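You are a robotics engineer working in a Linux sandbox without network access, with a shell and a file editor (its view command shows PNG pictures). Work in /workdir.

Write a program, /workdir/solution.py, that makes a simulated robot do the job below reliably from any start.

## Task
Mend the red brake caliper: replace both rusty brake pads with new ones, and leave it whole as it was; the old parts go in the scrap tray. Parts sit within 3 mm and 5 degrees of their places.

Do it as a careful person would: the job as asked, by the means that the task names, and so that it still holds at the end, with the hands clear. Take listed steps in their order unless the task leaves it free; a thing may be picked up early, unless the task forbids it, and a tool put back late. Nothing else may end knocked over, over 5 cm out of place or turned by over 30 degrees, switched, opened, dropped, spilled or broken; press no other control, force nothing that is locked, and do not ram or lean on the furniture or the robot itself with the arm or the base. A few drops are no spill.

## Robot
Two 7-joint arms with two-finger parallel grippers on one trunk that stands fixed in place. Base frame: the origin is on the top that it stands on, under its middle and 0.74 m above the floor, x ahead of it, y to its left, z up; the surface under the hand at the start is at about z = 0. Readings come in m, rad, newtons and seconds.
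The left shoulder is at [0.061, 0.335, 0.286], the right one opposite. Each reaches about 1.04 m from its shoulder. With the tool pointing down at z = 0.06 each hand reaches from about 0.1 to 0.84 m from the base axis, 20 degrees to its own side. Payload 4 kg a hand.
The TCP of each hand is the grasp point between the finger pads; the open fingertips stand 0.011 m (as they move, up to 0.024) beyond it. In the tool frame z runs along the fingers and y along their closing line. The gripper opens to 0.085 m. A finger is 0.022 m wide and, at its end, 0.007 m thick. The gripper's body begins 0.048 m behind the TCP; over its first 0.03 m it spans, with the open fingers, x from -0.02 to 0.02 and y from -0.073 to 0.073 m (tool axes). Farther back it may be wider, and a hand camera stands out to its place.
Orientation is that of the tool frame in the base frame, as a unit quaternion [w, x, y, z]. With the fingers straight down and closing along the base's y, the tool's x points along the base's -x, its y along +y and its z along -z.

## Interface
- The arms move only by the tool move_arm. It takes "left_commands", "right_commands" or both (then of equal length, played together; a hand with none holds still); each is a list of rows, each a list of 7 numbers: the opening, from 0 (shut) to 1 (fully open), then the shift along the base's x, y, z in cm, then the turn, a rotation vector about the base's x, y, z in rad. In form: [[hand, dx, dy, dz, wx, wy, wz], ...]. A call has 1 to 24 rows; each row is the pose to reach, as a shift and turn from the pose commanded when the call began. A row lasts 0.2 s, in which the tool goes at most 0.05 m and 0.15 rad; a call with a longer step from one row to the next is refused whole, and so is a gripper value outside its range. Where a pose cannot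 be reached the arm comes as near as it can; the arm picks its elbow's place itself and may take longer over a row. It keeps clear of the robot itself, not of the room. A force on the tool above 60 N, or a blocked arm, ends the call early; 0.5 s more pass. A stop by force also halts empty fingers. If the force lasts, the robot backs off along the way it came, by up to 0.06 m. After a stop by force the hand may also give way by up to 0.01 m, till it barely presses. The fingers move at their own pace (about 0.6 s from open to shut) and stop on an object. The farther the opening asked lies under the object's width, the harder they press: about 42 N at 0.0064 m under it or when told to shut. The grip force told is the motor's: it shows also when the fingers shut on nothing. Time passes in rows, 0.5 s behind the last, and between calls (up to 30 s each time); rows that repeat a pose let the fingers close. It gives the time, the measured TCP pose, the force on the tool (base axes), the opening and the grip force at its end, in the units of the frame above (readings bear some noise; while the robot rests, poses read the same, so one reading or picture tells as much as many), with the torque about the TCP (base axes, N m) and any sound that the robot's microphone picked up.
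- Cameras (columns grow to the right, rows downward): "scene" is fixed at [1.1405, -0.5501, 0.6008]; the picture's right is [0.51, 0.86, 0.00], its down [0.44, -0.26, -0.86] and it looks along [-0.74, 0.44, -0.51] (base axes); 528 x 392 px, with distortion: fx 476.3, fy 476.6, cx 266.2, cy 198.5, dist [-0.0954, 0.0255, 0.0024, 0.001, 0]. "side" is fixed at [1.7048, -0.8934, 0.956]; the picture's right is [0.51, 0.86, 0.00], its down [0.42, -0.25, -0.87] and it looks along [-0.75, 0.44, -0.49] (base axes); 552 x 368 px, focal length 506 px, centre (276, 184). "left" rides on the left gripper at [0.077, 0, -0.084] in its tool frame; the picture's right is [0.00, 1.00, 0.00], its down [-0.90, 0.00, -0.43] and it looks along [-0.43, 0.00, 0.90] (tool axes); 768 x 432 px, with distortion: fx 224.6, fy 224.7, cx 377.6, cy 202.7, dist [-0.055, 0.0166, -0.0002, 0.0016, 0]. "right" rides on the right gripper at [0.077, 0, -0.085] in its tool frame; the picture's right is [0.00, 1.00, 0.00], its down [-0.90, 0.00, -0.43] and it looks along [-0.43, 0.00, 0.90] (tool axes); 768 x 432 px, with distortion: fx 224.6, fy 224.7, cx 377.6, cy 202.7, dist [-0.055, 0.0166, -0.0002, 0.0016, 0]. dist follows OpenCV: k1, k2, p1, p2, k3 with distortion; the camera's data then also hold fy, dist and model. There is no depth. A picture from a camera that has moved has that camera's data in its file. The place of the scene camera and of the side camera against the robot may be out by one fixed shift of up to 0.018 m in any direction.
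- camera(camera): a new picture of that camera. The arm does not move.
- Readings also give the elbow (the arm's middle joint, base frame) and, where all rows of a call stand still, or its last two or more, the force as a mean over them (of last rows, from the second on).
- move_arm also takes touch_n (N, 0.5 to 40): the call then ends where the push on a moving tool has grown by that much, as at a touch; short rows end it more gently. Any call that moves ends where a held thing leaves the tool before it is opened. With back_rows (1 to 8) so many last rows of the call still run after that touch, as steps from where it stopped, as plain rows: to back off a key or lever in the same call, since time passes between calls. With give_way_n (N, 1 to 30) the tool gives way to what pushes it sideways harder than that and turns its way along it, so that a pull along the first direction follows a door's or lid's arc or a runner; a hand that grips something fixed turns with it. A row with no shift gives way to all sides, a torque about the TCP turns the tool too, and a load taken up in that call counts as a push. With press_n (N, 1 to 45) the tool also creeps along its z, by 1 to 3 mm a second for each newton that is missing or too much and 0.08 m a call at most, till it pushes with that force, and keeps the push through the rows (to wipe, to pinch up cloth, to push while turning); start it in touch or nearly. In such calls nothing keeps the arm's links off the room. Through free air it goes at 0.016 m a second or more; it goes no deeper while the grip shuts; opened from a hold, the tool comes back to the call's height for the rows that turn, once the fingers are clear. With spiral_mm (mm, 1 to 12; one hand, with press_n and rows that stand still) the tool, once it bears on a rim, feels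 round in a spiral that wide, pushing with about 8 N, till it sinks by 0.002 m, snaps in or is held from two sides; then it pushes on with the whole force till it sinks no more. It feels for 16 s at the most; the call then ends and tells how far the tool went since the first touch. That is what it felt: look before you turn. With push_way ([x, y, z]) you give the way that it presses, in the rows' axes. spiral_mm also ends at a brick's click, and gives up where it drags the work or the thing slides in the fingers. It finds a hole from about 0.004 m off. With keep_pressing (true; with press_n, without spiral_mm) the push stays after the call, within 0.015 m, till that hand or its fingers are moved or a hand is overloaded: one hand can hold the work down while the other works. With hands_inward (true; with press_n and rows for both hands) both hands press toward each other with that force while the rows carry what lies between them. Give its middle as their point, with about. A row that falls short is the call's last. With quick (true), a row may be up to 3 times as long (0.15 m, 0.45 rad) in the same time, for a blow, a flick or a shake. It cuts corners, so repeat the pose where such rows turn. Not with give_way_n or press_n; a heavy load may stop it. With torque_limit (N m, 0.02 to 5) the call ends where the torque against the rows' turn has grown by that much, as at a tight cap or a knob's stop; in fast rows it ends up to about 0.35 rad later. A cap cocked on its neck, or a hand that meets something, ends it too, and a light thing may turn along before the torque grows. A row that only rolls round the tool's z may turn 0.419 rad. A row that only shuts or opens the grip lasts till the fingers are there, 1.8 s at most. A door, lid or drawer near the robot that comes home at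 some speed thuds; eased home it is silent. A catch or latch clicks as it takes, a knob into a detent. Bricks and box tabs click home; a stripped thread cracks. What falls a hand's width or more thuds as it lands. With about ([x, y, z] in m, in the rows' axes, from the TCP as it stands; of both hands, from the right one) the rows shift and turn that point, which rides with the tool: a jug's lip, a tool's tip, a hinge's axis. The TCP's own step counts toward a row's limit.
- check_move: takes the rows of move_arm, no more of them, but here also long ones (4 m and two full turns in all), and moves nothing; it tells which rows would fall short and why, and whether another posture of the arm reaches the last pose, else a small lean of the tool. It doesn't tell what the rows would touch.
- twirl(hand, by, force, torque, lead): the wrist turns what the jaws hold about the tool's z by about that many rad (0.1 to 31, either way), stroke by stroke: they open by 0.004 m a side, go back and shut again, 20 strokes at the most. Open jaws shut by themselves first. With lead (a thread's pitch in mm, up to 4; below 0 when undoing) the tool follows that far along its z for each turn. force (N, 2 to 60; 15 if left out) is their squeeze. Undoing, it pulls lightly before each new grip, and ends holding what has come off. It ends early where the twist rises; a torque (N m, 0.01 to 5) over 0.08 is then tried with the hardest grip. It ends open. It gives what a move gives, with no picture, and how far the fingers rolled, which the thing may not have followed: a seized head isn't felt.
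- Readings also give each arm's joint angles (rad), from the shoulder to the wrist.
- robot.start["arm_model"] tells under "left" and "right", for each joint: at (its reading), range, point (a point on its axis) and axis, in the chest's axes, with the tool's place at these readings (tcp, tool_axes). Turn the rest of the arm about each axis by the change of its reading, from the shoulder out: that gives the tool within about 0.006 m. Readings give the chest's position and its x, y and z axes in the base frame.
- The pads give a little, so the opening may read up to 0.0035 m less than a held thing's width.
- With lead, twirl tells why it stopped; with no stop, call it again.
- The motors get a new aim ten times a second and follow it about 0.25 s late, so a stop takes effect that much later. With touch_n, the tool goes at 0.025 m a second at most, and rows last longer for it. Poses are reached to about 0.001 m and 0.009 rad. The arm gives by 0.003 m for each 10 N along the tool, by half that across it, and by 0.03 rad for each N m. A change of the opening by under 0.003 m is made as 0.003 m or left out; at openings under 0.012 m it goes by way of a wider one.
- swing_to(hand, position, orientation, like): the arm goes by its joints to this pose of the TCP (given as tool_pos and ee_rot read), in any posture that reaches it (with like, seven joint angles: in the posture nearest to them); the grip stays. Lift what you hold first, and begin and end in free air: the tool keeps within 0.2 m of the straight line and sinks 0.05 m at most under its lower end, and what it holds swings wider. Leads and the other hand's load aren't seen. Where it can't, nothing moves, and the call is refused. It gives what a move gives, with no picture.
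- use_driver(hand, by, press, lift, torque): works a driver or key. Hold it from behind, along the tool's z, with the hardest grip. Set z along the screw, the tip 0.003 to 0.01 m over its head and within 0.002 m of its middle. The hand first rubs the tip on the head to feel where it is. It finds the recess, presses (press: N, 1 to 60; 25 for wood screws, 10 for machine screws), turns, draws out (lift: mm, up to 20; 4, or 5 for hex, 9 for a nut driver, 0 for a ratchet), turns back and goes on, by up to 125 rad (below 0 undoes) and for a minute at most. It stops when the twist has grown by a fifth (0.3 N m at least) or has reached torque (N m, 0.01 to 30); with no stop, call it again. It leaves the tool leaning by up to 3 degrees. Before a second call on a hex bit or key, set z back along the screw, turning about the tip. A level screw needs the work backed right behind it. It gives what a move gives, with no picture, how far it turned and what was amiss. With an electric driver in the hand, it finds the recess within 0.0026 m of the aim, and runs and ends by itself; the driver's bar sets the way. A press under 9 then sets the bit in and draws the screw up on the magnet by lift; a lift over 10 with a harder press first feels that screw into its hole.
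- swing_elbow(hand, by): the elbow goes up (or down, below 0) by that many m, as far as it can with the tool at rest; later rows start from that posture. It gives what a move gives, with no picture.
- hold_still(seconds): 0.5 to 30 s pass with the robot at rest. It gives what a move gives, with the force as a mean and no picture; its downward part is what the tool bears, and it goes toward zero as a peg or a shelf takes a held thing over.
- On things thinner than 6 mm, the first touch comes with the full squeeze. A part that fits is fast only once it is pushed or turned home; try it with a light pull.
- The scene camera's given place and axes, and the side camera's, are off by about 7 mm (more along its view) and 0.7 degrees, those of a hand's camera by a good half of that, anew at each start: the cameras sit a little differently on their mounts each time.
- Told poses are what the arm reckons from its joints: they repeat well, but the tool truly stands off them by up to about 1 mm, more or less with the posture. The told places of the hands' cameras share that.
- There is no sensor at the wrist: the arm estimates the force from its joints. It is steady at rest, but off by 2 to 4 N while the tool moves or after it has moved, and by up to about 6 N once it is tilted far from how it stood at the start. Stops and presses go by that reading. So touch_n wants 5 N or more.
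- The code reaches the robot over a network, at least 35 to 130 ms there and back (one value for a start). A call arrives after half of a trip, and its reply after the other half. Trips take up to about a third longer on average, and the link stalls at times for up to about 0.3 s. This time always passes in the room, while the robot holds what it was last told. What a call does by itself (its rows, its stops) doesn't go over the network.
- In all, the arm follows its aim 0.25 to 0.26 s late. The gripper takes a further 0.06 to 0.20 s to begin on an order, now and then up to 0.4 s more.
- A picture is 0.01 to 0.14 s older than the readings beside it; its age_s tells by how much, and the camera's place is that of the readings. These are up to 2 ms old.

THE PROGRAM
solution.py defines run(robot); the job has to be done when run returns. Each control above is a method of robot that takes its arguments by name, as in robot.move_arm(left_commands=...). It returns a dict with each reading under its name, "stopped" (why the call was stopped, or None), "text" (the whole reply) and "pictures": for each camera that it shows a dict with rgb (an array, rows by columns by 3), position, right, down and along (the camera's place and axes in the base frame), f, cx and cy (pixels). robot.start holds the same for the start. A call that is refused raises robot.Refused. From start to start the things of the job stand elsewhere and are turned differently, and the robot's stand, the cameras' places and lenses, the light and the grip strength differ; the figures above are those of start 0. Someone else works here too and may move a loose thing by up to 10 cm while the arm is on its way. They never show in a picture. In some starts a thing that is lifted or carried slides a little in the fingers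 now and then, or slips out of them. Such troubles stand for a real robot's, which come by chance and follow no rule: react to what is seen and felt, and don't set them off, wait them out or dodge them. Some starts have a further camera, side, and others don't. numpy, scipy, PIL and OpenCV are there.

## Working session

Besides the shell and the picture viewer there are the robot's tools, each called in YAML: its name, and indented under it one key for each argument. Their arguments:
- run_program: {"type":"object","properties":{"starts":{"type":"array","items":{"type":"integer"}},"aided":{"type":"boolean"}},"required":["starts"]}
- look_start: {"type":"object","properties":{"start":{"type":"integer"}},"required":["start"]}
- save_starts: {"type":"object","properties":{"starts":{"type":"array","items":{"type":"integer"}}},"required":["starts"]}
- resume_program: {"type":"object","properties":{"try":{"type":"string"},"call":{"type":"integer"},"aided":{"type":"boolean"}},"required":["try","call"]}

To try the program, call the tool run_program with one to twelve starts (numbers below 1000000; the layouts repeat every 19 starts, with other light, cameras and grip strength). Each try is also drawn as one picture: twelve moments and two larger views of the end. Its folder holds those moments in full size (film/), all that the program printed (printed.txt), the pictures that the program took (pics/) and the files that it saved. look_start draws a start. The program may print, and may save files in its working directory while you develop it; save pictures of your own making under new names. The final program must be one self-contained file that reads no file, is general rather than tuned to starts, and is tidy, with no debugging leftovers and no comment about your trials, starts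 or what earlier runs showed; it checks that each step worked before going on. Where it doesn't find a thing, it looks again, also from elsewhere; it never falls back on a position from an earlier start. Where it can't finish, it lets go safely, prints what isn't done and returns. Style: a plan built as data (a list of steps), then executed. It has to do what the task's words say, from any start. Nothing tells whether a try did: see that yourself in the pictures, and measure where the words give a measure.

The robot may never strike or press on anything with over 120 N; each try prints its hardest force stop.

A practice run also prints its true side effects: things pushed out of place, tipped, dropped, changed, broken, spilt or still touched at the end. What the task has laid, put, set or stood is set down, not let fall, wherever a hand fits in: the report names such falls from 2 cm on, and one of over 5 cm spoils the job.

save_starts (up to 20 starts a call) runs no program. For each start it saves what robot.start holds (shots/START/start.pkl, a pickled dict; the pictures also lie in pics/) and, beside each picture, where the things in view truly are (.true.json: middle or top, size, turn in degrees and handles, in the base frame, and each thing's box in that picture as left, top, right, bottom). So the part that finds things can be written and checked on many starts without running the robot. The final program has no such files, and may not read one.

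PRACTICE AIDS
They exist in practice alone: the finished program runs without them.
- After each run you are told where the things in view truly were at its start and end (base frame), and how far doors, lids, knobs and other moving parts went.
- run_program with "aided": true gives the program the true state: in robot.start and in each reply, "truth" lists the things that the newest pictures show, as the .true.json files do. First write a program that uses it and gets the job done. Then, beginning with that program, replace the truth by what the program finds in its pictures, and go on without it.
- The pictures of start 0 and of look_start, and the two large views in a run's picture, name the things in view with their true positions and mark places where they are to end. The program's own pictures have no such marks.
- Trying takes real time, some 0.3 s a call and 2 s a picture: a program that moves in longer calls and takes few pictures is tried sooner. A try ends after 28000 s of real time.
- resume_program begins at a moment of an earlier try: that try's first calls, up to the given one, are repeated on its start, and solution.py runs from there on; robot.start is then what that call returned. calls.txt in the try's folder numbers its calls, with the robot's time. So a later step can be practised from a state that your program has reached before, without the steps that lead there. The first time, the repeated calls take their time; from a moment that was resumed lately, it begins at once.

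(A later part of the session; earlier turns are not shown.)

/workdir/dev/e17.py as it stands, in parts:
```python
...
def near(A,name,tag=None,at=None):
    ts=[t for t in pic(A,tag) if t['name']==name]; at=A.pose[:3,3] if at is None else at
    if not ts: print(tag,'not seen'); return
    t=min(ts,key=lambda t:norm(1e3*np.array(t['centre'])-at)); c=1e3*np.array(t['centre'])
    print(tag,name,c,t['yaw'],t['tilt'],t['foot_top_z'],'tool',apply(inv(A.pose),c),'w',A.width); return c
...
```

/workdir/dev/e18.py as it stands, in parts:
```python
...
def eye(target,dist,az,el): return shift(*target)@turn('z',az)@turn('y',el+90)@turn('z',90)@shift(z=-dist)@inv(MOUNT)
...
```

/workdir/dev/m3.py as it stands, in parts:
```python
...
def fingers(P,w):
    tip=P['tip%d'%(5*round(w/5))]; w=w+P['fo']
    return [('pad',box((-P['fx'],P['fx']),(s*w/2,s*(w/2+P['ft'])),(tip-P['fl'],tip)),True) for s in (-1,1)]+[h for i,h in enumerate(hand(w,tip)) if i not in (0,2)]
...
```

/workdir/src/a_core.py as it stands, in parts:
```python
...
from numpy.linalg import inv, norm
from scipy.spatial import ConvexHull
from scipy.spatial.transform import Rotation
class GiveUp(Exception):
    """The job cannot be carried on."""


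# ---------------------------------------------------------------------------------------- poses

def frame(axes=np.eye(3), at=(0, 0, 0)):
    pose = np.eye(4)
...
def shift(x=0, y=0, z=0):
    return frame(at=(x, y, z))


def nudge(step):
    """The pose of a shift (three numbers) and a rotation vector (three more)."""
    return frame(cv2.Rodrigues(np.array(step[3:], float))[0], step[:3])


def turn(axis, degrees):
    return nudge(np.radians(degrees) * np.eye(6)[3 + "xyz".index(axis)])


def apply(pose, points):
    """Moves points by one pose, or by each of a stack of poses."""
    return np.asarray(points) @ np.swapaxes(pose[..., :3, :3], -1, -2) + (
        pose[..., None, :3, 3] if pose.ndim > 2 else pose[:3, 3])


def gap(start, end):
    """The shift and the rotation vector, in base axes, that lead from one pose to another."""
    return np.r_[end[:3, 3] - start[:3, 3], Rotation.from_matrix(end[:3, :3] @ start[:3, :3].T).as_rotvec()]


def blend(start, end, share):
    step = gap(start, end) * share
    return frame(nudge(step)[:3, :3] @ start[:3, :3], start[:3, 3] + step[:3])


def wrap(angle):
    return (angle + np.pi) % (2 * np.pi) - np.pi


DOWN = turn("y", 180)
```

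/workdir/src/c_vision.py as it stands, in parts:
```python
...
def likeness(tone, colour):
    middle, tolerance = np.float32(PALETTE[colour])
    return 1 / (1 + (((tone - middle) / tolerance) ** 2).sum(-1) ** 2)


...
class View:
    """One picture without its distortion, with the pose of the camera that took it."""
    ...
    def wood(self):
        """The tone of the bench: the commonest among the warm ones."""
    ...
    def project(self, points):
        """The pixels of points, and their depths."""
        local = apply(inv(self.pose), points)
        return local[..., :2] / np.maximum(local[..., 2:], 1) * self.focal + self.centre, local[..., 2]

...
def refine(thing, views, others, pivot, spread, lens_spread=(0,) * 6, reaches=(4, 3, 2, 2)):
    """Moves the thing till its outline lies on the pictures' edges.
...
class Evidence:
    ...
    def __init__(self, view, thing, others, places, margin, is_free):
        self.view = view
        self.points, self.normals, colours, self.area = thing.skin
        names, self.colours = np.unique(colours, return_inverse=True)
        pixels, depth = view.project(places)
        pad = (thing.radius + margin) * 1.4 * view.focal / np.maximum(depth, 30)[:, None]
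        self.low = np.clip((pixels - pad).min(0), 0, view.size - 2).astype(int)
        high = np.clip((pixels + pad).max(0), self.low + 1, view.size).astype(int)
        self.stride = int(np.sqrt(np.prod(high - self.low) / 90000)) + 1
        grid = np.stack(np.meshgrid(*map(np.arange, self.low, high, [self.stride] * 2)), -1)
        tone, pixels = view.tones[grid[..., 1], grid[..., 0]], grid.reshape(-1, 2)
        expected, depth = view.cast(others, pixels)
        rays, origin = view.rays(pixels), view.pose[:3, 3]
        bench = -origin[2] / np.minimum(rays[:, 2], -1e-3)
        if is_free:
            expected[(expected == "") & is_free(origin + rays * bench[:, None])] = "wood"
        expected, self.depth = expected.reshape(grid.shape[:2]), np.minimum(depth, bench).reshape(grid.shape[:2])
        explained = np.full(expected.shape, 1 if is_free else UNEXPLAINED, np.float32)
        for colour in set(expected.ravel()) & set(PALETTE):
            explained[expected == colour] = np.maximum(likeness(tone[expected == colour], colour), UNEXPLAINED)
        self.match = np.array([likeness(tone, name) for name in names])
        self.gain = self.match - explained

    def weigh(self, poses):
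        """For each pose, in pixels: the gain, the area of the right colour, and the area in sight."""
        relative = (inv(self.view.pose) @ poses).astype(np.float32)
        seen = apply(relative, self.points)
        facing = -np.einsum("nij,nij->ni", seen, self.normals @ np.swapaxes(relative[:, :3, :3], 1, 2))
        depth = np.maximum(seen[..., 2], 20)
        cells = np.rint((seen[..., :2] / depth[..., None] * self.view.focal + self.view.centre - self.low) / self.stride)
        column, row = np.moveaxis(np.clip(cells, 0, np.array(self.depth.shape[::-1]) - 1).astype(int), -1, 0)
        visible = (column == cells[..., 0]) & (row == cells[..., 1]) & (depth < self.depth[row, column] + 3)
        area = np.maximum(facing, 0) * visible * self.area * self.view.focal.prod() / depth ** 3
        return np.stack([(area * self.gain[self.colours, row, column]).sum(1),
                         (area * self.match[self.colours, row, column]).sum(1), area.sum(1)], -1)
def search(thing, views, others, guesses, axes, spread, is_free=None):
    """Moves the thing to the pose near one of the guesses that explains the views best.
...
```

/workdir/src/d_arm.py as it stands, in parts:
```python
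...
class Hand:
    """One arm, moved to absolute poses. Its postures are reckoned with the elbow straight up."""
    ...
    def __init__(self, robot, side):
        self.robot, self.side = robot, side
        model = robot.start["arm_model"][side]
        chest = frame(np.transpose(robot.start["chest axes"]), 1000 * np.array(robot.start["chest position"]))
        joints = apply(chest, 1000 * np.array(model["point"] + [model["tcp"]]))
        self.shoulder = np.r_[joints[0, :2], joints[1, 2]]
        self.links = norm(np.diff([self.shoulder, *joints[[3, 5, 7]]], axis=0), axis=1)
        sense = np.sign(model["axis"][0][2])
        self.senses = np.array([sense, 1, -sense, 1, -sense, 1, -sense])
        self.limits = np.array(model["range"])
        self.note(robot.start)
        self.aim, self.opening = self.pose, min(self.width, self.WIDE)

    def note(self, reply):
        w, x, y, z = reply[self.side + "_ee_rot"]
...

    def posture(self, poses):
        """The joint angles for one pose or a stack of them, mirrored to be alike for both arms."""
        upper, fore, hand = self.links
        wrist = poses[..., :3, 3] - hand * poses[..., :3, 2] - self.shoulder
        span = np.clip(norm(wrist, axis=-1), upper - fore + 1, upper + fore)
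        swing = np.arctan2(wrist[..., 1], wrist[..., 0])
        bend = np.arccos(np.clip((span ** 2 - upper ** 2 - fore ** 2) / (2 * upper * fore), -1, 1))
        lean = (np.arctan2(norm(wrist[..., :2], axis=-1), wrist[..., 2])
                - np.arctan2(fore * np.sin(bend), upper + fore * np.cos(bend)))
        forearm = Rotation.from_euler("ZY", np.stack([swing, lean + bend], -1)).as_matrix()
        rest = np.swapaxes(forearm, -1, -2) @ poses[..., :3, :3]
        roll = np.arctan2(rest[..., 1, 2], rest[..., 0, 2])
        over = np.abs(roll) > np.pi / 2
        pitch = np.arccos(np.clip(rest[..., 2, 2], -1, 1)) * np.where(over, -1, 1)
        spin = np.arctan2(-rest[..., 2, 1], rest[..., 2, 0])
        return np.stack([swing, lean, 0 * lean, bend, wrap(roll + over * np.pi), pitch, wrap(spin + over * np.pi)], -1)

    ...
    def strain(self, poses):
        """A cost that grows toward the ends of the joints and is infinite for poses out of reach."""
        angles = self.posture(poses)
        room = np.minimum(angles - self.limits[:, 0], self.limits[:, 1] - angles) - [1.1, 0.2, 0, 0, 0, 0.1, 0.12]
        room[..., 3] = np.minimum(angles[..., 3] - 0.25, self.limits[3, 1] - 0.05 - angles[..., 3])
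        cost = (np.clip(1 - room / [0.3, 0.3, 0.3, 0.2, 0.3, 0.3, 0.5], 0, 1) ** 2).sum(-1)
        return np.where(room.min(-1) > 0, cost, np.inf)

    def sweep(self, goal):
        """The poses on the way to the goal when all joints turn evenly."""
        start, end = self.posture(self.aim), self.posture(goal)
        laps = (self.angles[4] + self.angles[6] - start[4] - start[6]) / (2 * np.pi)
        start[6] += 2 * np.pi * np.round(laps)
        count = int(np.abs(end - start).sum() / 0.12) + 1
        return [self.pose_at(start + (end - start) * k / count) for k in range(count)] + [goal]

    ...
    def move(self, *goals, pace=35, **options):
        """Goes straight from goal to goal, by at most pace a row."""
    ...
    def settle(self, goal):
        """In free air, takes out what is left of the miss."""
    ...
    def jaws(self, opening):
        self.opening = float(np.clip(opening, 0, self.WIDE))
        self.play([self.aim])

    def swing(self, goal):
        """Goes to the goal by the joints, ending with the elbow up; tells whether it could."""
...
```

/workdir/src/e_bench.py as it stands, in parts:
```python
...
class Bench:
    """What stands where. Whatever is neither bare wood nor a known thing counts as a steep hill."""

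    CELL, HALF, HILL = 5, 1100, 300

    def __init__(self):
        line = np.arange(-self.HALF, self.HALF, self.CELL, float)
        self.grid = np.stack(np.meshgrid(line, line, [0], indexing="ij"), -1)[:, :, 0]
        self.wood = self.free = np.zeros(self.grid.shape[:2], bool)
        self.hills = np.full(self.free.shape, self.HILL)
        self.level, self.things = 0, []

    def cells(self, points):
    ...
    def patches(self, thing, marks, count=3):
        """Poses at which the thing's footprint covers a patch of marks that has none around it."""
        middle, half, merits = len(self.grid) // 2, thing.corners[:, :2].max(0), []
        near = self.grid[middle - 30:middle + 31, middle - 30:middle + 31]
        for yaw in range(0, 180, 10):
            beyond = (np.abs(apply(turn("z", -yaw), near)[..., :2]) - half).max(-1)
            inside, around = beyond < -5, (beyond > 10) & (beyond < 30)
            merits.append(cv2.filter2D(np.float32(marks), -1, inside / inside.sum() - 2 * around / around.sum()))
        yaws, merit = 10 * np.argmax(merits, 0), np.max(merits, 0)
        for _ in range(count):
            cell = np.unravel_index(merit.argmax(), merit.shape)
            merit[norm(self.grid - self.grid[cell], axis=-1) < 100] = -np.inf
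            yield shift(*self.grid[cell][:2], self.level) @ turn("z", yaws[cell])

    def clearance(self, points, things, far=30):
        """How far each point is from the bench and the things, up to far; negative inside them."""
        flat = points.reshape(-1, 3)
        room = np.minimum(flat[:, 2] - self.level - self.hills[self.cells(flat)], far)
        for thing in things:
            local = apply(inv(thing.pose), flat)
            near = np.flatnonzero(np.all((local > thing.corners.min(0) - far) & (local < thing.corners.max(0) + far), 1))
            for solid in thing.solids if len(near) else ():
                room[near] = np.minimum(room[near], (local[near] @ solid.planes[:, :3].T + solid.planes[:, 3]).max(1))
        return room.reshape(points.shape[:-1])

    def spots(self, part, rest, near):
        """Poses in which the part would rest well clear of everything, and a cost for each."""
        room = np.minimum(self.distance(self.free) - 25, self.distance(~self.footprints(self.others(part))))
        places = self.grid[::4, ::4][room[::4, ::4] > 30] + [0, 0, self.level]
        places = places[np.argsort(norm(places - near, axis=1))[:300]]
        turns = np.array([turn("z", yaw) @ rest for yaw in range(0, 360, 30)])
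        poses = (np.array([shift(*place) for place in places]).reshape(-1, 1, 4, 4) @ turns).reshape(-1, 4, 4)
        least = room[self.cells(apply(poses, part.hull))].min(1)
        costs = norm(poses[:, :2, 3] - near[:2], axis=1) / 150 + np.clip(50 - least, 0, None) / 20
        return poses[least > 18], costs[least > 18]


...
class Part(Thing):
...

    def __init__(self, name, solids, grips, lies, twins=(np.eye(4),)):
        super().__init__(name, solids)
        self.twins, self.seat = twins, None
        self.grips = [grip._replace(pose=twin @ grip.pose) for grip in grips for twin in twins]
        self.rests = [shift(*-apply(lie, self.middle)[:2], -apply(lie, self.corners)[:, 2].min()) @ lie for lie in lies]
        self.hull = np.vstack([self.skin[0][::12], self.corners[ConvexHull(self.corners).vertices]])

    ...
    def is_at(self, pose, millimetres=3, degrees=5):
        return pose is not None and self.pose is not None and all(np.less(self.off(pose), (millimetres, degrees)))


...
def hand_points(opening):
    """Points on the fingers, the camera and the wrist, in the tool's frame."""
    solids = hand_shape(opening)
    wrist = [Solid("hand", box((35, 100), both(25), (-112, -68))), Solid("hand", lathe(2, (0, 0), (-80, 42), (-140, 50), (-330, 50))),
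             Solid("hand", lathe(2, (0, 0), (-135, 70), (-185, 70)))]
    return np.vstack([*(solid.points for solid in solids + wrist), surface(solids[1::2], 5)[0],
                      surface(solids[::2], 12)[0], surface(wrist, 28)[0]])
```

```bash
cd /workdir; python3 - <<'E'
p='src/e_bench.py'; s=open(p).read()
s=s.replace("        self.level, self.things = 0, []\n","        self.things = []\n")
s=s.replace("shift(*self.grid[cell][:2], self.level)","shift(*self.grid[cell])")
s=s.replace("flat[:, 2] - self.level - self.hills","flat[:, 2] - self.hills")
s=s.replace("[room[::4, ::4] > 30] + [0, 0, self.level]","[room[::4, ::4] > 30]")
s=s.replace("CELL, HALF, HILL = 5, 1100, 300","CELL, HALF, HILL = 5, 1100, 290")
s=s.replace('''    def __init__(self, name, solids, grips, lies, twins=(np.eye(4),)):
        super().__init__(name, solids)
        self.twins, self.seat = twins, None
''','''    def __init__(self, name, solids, grips, lies, twins=(np.eye(4),)):
        super().__init__(name, solids)
        self.twins, self.seat, self.lost = twins, None, False
''')
open(p,'w').write(s)
p='src/c_vision.py'; s=open(p).read()
s=s.replace('''        self.match = np.array([likeness(tone, name) for name in names])
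        self.gain = self.match - explained
''','''        self.match = np.array([likeness(tone, name) for name in names])
        self.gain = self.match - explained
        self.surprise = self.gain[list(names).index(thing.solids[0].colour)]

    def hints(self, count):
        """Points of the known scene in front of which the thing's main colour shows unexpectedly."""
        weights = np.maximum(cv2.blur(self.surprise, (2, 2)) - 0.15, 0).ravel().astype(float) ** 2
        if not weights.any():
            return np.zeros((0, 3))
        row, column = np.unravel_index(np.searchsorted(np.cumsum(weights) / weights.sum(), (np.arange(count) + 0.5) / count),
                                       self.depth.shape)
        rays = self.view.rays(np.c_[column, row] * self.stride + self.low)
        return self.view.pose[:3, 3] + rays * self.depth[row, column, None]
''')
open(p,'w').write(s)
p='src/a_core.py'; s=open(p).read()
s=s.replace('''    """The job cannot be carried on."""
''','''    """The job cannot be carried on."""


class Mishap(Exception):
    """Something slipped, moved or was in the way; the step begins again after a fresh look."""
''')
s=s.replace("from scipy.spatial import ConvexHull","from scipy.ndimage import maximum_filter1d\nfrom scipy.spatial import ConvexHull")
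s=s.replace('''def blend(''','''def raised(poses, heights):
    return poses + np.multiply.outer(heights, shift(z=1) - np.eye(4))


def blend(''')
open(p,'w').write(s)
p='src/d_arm.py'; s=open(p).read()
s=s.replace("count = int(np.abs(end - start).sum() / 0.12) + 1","count = int(norm((end - start) * [25, 25, 0, 20, 10, 12, 9])) + 1")
open(p,'w').write(s)
E
cat > src/f_worker.py <<'E'


# --------------------------------------------------------------------------------------- worker

def hover(poses):
    """Where the tool waits before it comes to a pose, and after it has left it."""
    return raised(poses @ shift(z=-25), 45)


class Worker:
    """The working arm and its camera, with the looks and moves that all steps are made of."""

    def __init__(self, hand, bench, mast):
        self.hand, self.bench, self.mast = hand, bench, mast
        self.lens, self.wood = np.eye(4), None
        self.held = self.grip = None

    # Moving

    def room(self, poses, opening, *ignored, load=False):
        """How far the hand, and perhaps its load, stay from everything at each of the poses."""
        points = hand_points(round(opening))
        if load and self.held:
            points = np.vstack([points, apply(inv(self.grip.pose), self.held.hull)])
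        return self.bench.clearance(apply(poses, points), self.bench.others(self.held, *ignored)).min(-1)

    def expect(self, went=True, otherwise="the arm was stopped"):
        """Checks that a move went through and that the load is still there."""
        if self.held:
            self.held.pose = self.hand.pose @ inv(self.grip.pose)
            if not self.is_holding():
                raise Mishap(f"the {self.held.name} slipped out of the fingers")
        if not went:
            raise Mishap(otherwise)

    def is_holding(self):
        return abs(self.hand.width - self.grip.width) < 3.5 and "left the tool" not in self.hand.text

    def go(self, goal):
        """Travels through free air, rising over whatever is in the way."""
        path = np.array(self.hand.sweep(goal))
        lifts, tight = np.zeros(len(path)), np.arange(len(path))
        while len(tight) and lifts.max() < Bench.HILL:
            rooms = self.room(raised(path[tight], lifts[tight]), self.hand.width, self.mast, load=True)
            tight = tight[rooms < 14]
            lifts[tight] += 12
        lifts = maximum_filter1d(lifts, 3)
        lifts = np.minimum(np.maximum.accumulate(lifts), np.maximum.accumulate(lifts[::-1])[::-1])
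        self.expect(self.hand.move(*raised(path, lifts), goal))

    def feel(self, *goals, force=9, pace=5):
        """Moves gently and tells whether it got through. The force reading wavers, so a touch has to recur."""
        for goal in goals:
            for _ in range(4):
                start = self.hand.pose
                if self.hand.move(goal, pace=pace, touch_n=force):
                    break
                self.expect("out of reach" not in self.hand.text)
                if norm(gap(start, self.hand.pose)[:3]) < 4:
                    return False
                self.hand.move(blend(self.hand.pose, start, 2 / norm(gap(start, self.hand.pose)[:3])))
            else:
                return False
        self.expect()
        return True

    def unwind(self):
        """Brings the elbow back up if it has wandered."""
        hand = self.hand
        if np.abs(hand.angles - hand.posture(hand.pose))[[0, 1, 2, 3]].max() > 0.6:
            hand.move(raised(hand.aim, max(0, 200 - hand.aim[2, 3])))
            hand.swing(self.home())

    def home(self):
        """A pose high over the bench, at a comfortable distance from the shoulder."""
        way = self.hand.pose[:2, 3] - self.hand.shoulder[:2]
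        yaw = np.degrees(np.arctan2(way[1], way[0]))
        return shift(*self.hand.shoulder[:2], 330) @ turn("z", yaw) @ shift(420) @ turn("z", 180) @ DOWN

    # Looking

    def picture(self):
        view = View(self.hand.picture(), self.hand)
        self.wood = view.wood() if self.wood is None else self.wood
        view.tones -= self.wood
        view.pose = view.pose @ self.lens
        return view

    def viewpoints(self, target, distance, count, *ignored):
        """Tool poses from which the camera sees the target from so many sides."""
        sides = np.array(list(itertools.product(range(0, 360, 15), (65, 78, 52))))
        cameras = np.array([shift(*target) @ turn("z", azimuth) @ turn("y", elevation + 90) @ turn("z", 90) @ shift(z=-distance)
                            for azimuth, elevation in sides])
        poses = cameras @ inv(self.hand.mount)
        sight = target + (cameras[:, None, :3, 3] - target) * np.linspace(25 / distance, 1, 20)[:, None]
        costs = (self.hand.strain(poses) + np.abs(sides[:, 1] - 65) / 30
                 + 0.15 * np.abs(self.hand.posture(poses) - self.hand.posture(self.hand.aim)).sum(1)
                 + 2 * (self.bench.clearance(sight, self.bench.others(self.held, *ignored)).min(1) < 0))
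        costs[self.room(poses, self.hand.opening if not self.held else self.hand.width, load=True) < 15] = np.inf
        chosen = []
        while len(chosen) < count and np.isfinite(costs.min()):
            chosen.append(costs.argmin())
            apart = np.abs(wrap(np.radians(sides[:, 0] - sides[chosen[-1], 0])))
            costs = costs + np.where(apart < 0.3, np.inf, 5 * np.maximum(1 - apart / min(2 * np.pi / count, 1.6), 0))
        return sorted(poses[chosen], key=lambda pose: self.hand.posture(pose)[6])

    def look(self, target, distance, count, *ignored):
        """Pictures of the target from several sides, from farther off if the arm cannot come that near."""
        if not self.held:
            self.hand.opening = Hand.WIDE
        for stretch in (1, 1.25, 1.6, 0.8, 2.2):
            poses = self.viewpoints(target, distance * stretch, count, *ignored)
            if len(poses) >= min(count, 2):
                break
        views = []
        for pose in poses:
            self.go(pose)
            views.append(self.picture())
        return views

    def check_hold(self):
        """Looks at the load, and takes account of it if it has slid in the fingers."""
        part, view, others = self.held, self.picture(), self.bench.others(self.held)
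        expected, pivot, play = part.pose, self.hand.pose @ shift(z=15), np.array([3, 0.3, 3, 0.005, 0.05, 0.005])
        fit = refine(part, [view], others, pivot, play, reaches=(8, 6, 4, 3, 2))[0]
        if fit < 0.55:
            first = part.pose
            search(part, [view], others, [expected], pivot[:3, :3], play * 2.5)
            if refine(part, [view], others, pivot, play)[0] < fit + 0.1:
                part.pose = first
        moved = norm(view.project(apply(part.pose, part.hull))[0] - view.project(apply(expected, part.hull))[0], axis=1)
        if np.percentile(moved, 80) > 3:
            self.grip = self.grip._replace(pose=inv(part.pose) @ self.hand.pose)
        self.expect()
        return view

    # Handling

    def grips(self, part, pose, exact=False):
        """The grips that can be had on the part at a pose, each just clear of what it lies on."""
        grips = [grip for grip in part.grips if grip.exact or not exact]
        tools = pose @ np.array([grip.pose for grip in grips])
        costs = [grip.cost for grip in grips] + self.hand.strain(tools) + self.hand.strain(hover(tools))
        for k in np.argsort(costs)[:np.isfinite(costs).sum()]:
            grip, tries = grips[k], raised(tools[k], np.arange(grips[k].rise + 1))
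            if self.room(hover(tools[k]), grip.opening, part) < 5:
                continue
            rooms = np.minimum(self.room(tries, grip.width, part), self.room(tries, grip.opening, part))
            if rooms.max() > 0.3:
                rise = np.argmax(rooms >= min(rooms.max(), 0.9))
                yield grip._replace(pose=inv(pose) @ tries[rise], cost=costs[k])

    def choose(self, part, goals, costs, exact=False, is_good=lambda goal: True):
        """The grip and the goal that strain the arm least and bump into nothing, or None."""
        best, least = None, np.inf
        for grip in [self.grip] if self.held else self.grips(part, part.pose, exact):
            tools = goals @ grip.pose
            totals = grip.cost + costs + self.hand.strain(tools) + self.hand.strain(hover(tools))
            for k in np.argsort(totals)[:300]:
                if totals[k] >= least or (exact and not grip.exact):
                    break
                stages = np.array([raised(tools[k], 0 if exact else 5), hover(tools[k])])
                if min(self.room(stages, grip.opening, part).min(), self.room(stages[0], grip.width, part)) > 0 and is_good(goals[k]):
                    best, least = (grip, goals[k]), totals[k]
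            if grip.cost >= least:
                break
        return best

    def grasp(self, part, grip, confirm):
        """Closes the fingers on the part, once confirm has checked its place in a picture from just above."""
        hand, planned = self.hand, part.pose
        hand.opening = min(grip.opening + 20, Hand.WIDE)
        self.go(hover(part.pose @ grip.pose))
        if not confirm(part, [self.picture()]) or not part.is_at(planned, 8, 10):
            raise Mishap(f"the {part.name} is not where it was")
        pose = part.pose @ grip.pose
        hand.jaws(grip.opening)
        hand.move(hover(pose))
        self.expect(self.feel(pose @ shift(z=-25), pose @ shift(z=-2)), f"the way to the {part.name} is blocked")
        hand.settle(pose)
        hand.jaws(0)
        miss = gap(np.eye(4), inv(pose) @ hand.pose) * [1, 0, 1, 0, 1, 0]
        self.held, self.grip = part, grip._replace(pose=grip.pose @ nudge(miss), cost=0)
        self.expect()

    def lift(self, height, force=15):
        goal = raised(self.hand.aim, height)
        self.expect(any(self.feel(goal, force=limit, pace=8) for limit in (force, 40)), f"the {self.held.name} is stuck")

    def release(self):
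        """Opens the fingers and takes them away."""
        self.hand.jaws(self.grip.opening)
        self.held = None
        self.expect(self.hand.move(self.hand.aim @ shift(z=-25), hover(self.hand.aim), pace=10))

    def set_down(self, goal):
        """Lowers the load onto the bench or the tray till it touches."""
        pose = goal @ self.grip.pose
        self.expect(self.hand.move(raised(pose, 20)))
        touched = not self.feel(raised(pose, -8), force=6, pace=2.5)
        self.expect(touched and self.hand.pose[2, 3] < pose[2, 3] + 17, f"the {self.held.name} did not come to rest")
        self.release()

    def twist(self, axis, distance, lead, swing):
        """Works the held pin along its hole, turning it to and fro; gives how far the hand got."""
        hand, sense = self.hand, np.sign(distance)
        hold, last, trim, done = inv(axis) @ hand.aim, np.zeros(4), np.zeros(2), [0]
        while done[-1] < abs(distance) - 0.3 and (len(done) < 8 or done[-1] > done[-7] + 1):
            target = np.r_[sense * min(done[-1] + lead, abs(distance) + 2), trim, swing * (-1) ** len(done)]
            count = max(3, int(np.ceil(abs(target[3] - last[3]) / 7)))
            stroke = np.linspace(last, target, count + 1)[1:]
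            self.expect(hand.play([axis @ shift(*row[:3]) @ turn("x", row[3]) @ hold for row in stroke]))
            reached = (inv(axis) @ hand.pose @ inv(hold))[:3, 3]
            last, trim = target, np.clip(trim - 0.3 * reached[1:], -3, 3)
            done.append(sense * reached[0])
        self.expect(hand.move(axis @ shift(sense * done[-1]) @ hold))
        return done[-1]

    def shove(self, axis, distance):
        """Pushes against the axis with shut fingers, a little harder each time, till nothing gives."""
        hand, start = self.hand, self.hand.pose
        hold, trim, done, lag = inv(axis) @ hand.aim, np.zeros(2), 0, 0
        while done < distance + 3:
            ahead = min(done + min(lag + 8, 18), distance + 12)
            self.expect(hand.move(axis @ shift(-ahead, *trim) @ hold, pace=4))
            reached = gap(start, hand.pose)[:3] @ axis[:3, :3]
            if -reached[0] < done + 0.7 and lag > 7:
                break
            done, trim = -reached[0], np.clip(trim - 0.7 * reached[1:], -6, 6)
            lag = ahead - done
        self.expect(hand.move(axis @ shift(5 - done) @ hold))
E
python3 - <<'E'
p='/workdir/src/d_arm.py'; s=open(p).read()
s=s.replace('''        self.aim, self.opening = self.pose, min(self.width, self.WIDE)
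''','''        self.aim, self.opening = self.pose, min(self.width, self.WIDE)
        self.mount = inv(self.pose) @ View(robot.start["pictures"][side]).pose
''')
s=s.replace('''    def posture(self''','''    def picture(self):
        return self.robot.camera(camera=self.side)["pictures"][self.side]

    def posture(self''')
open(p,'w').write(s)
E
```

```text
(no output)
```

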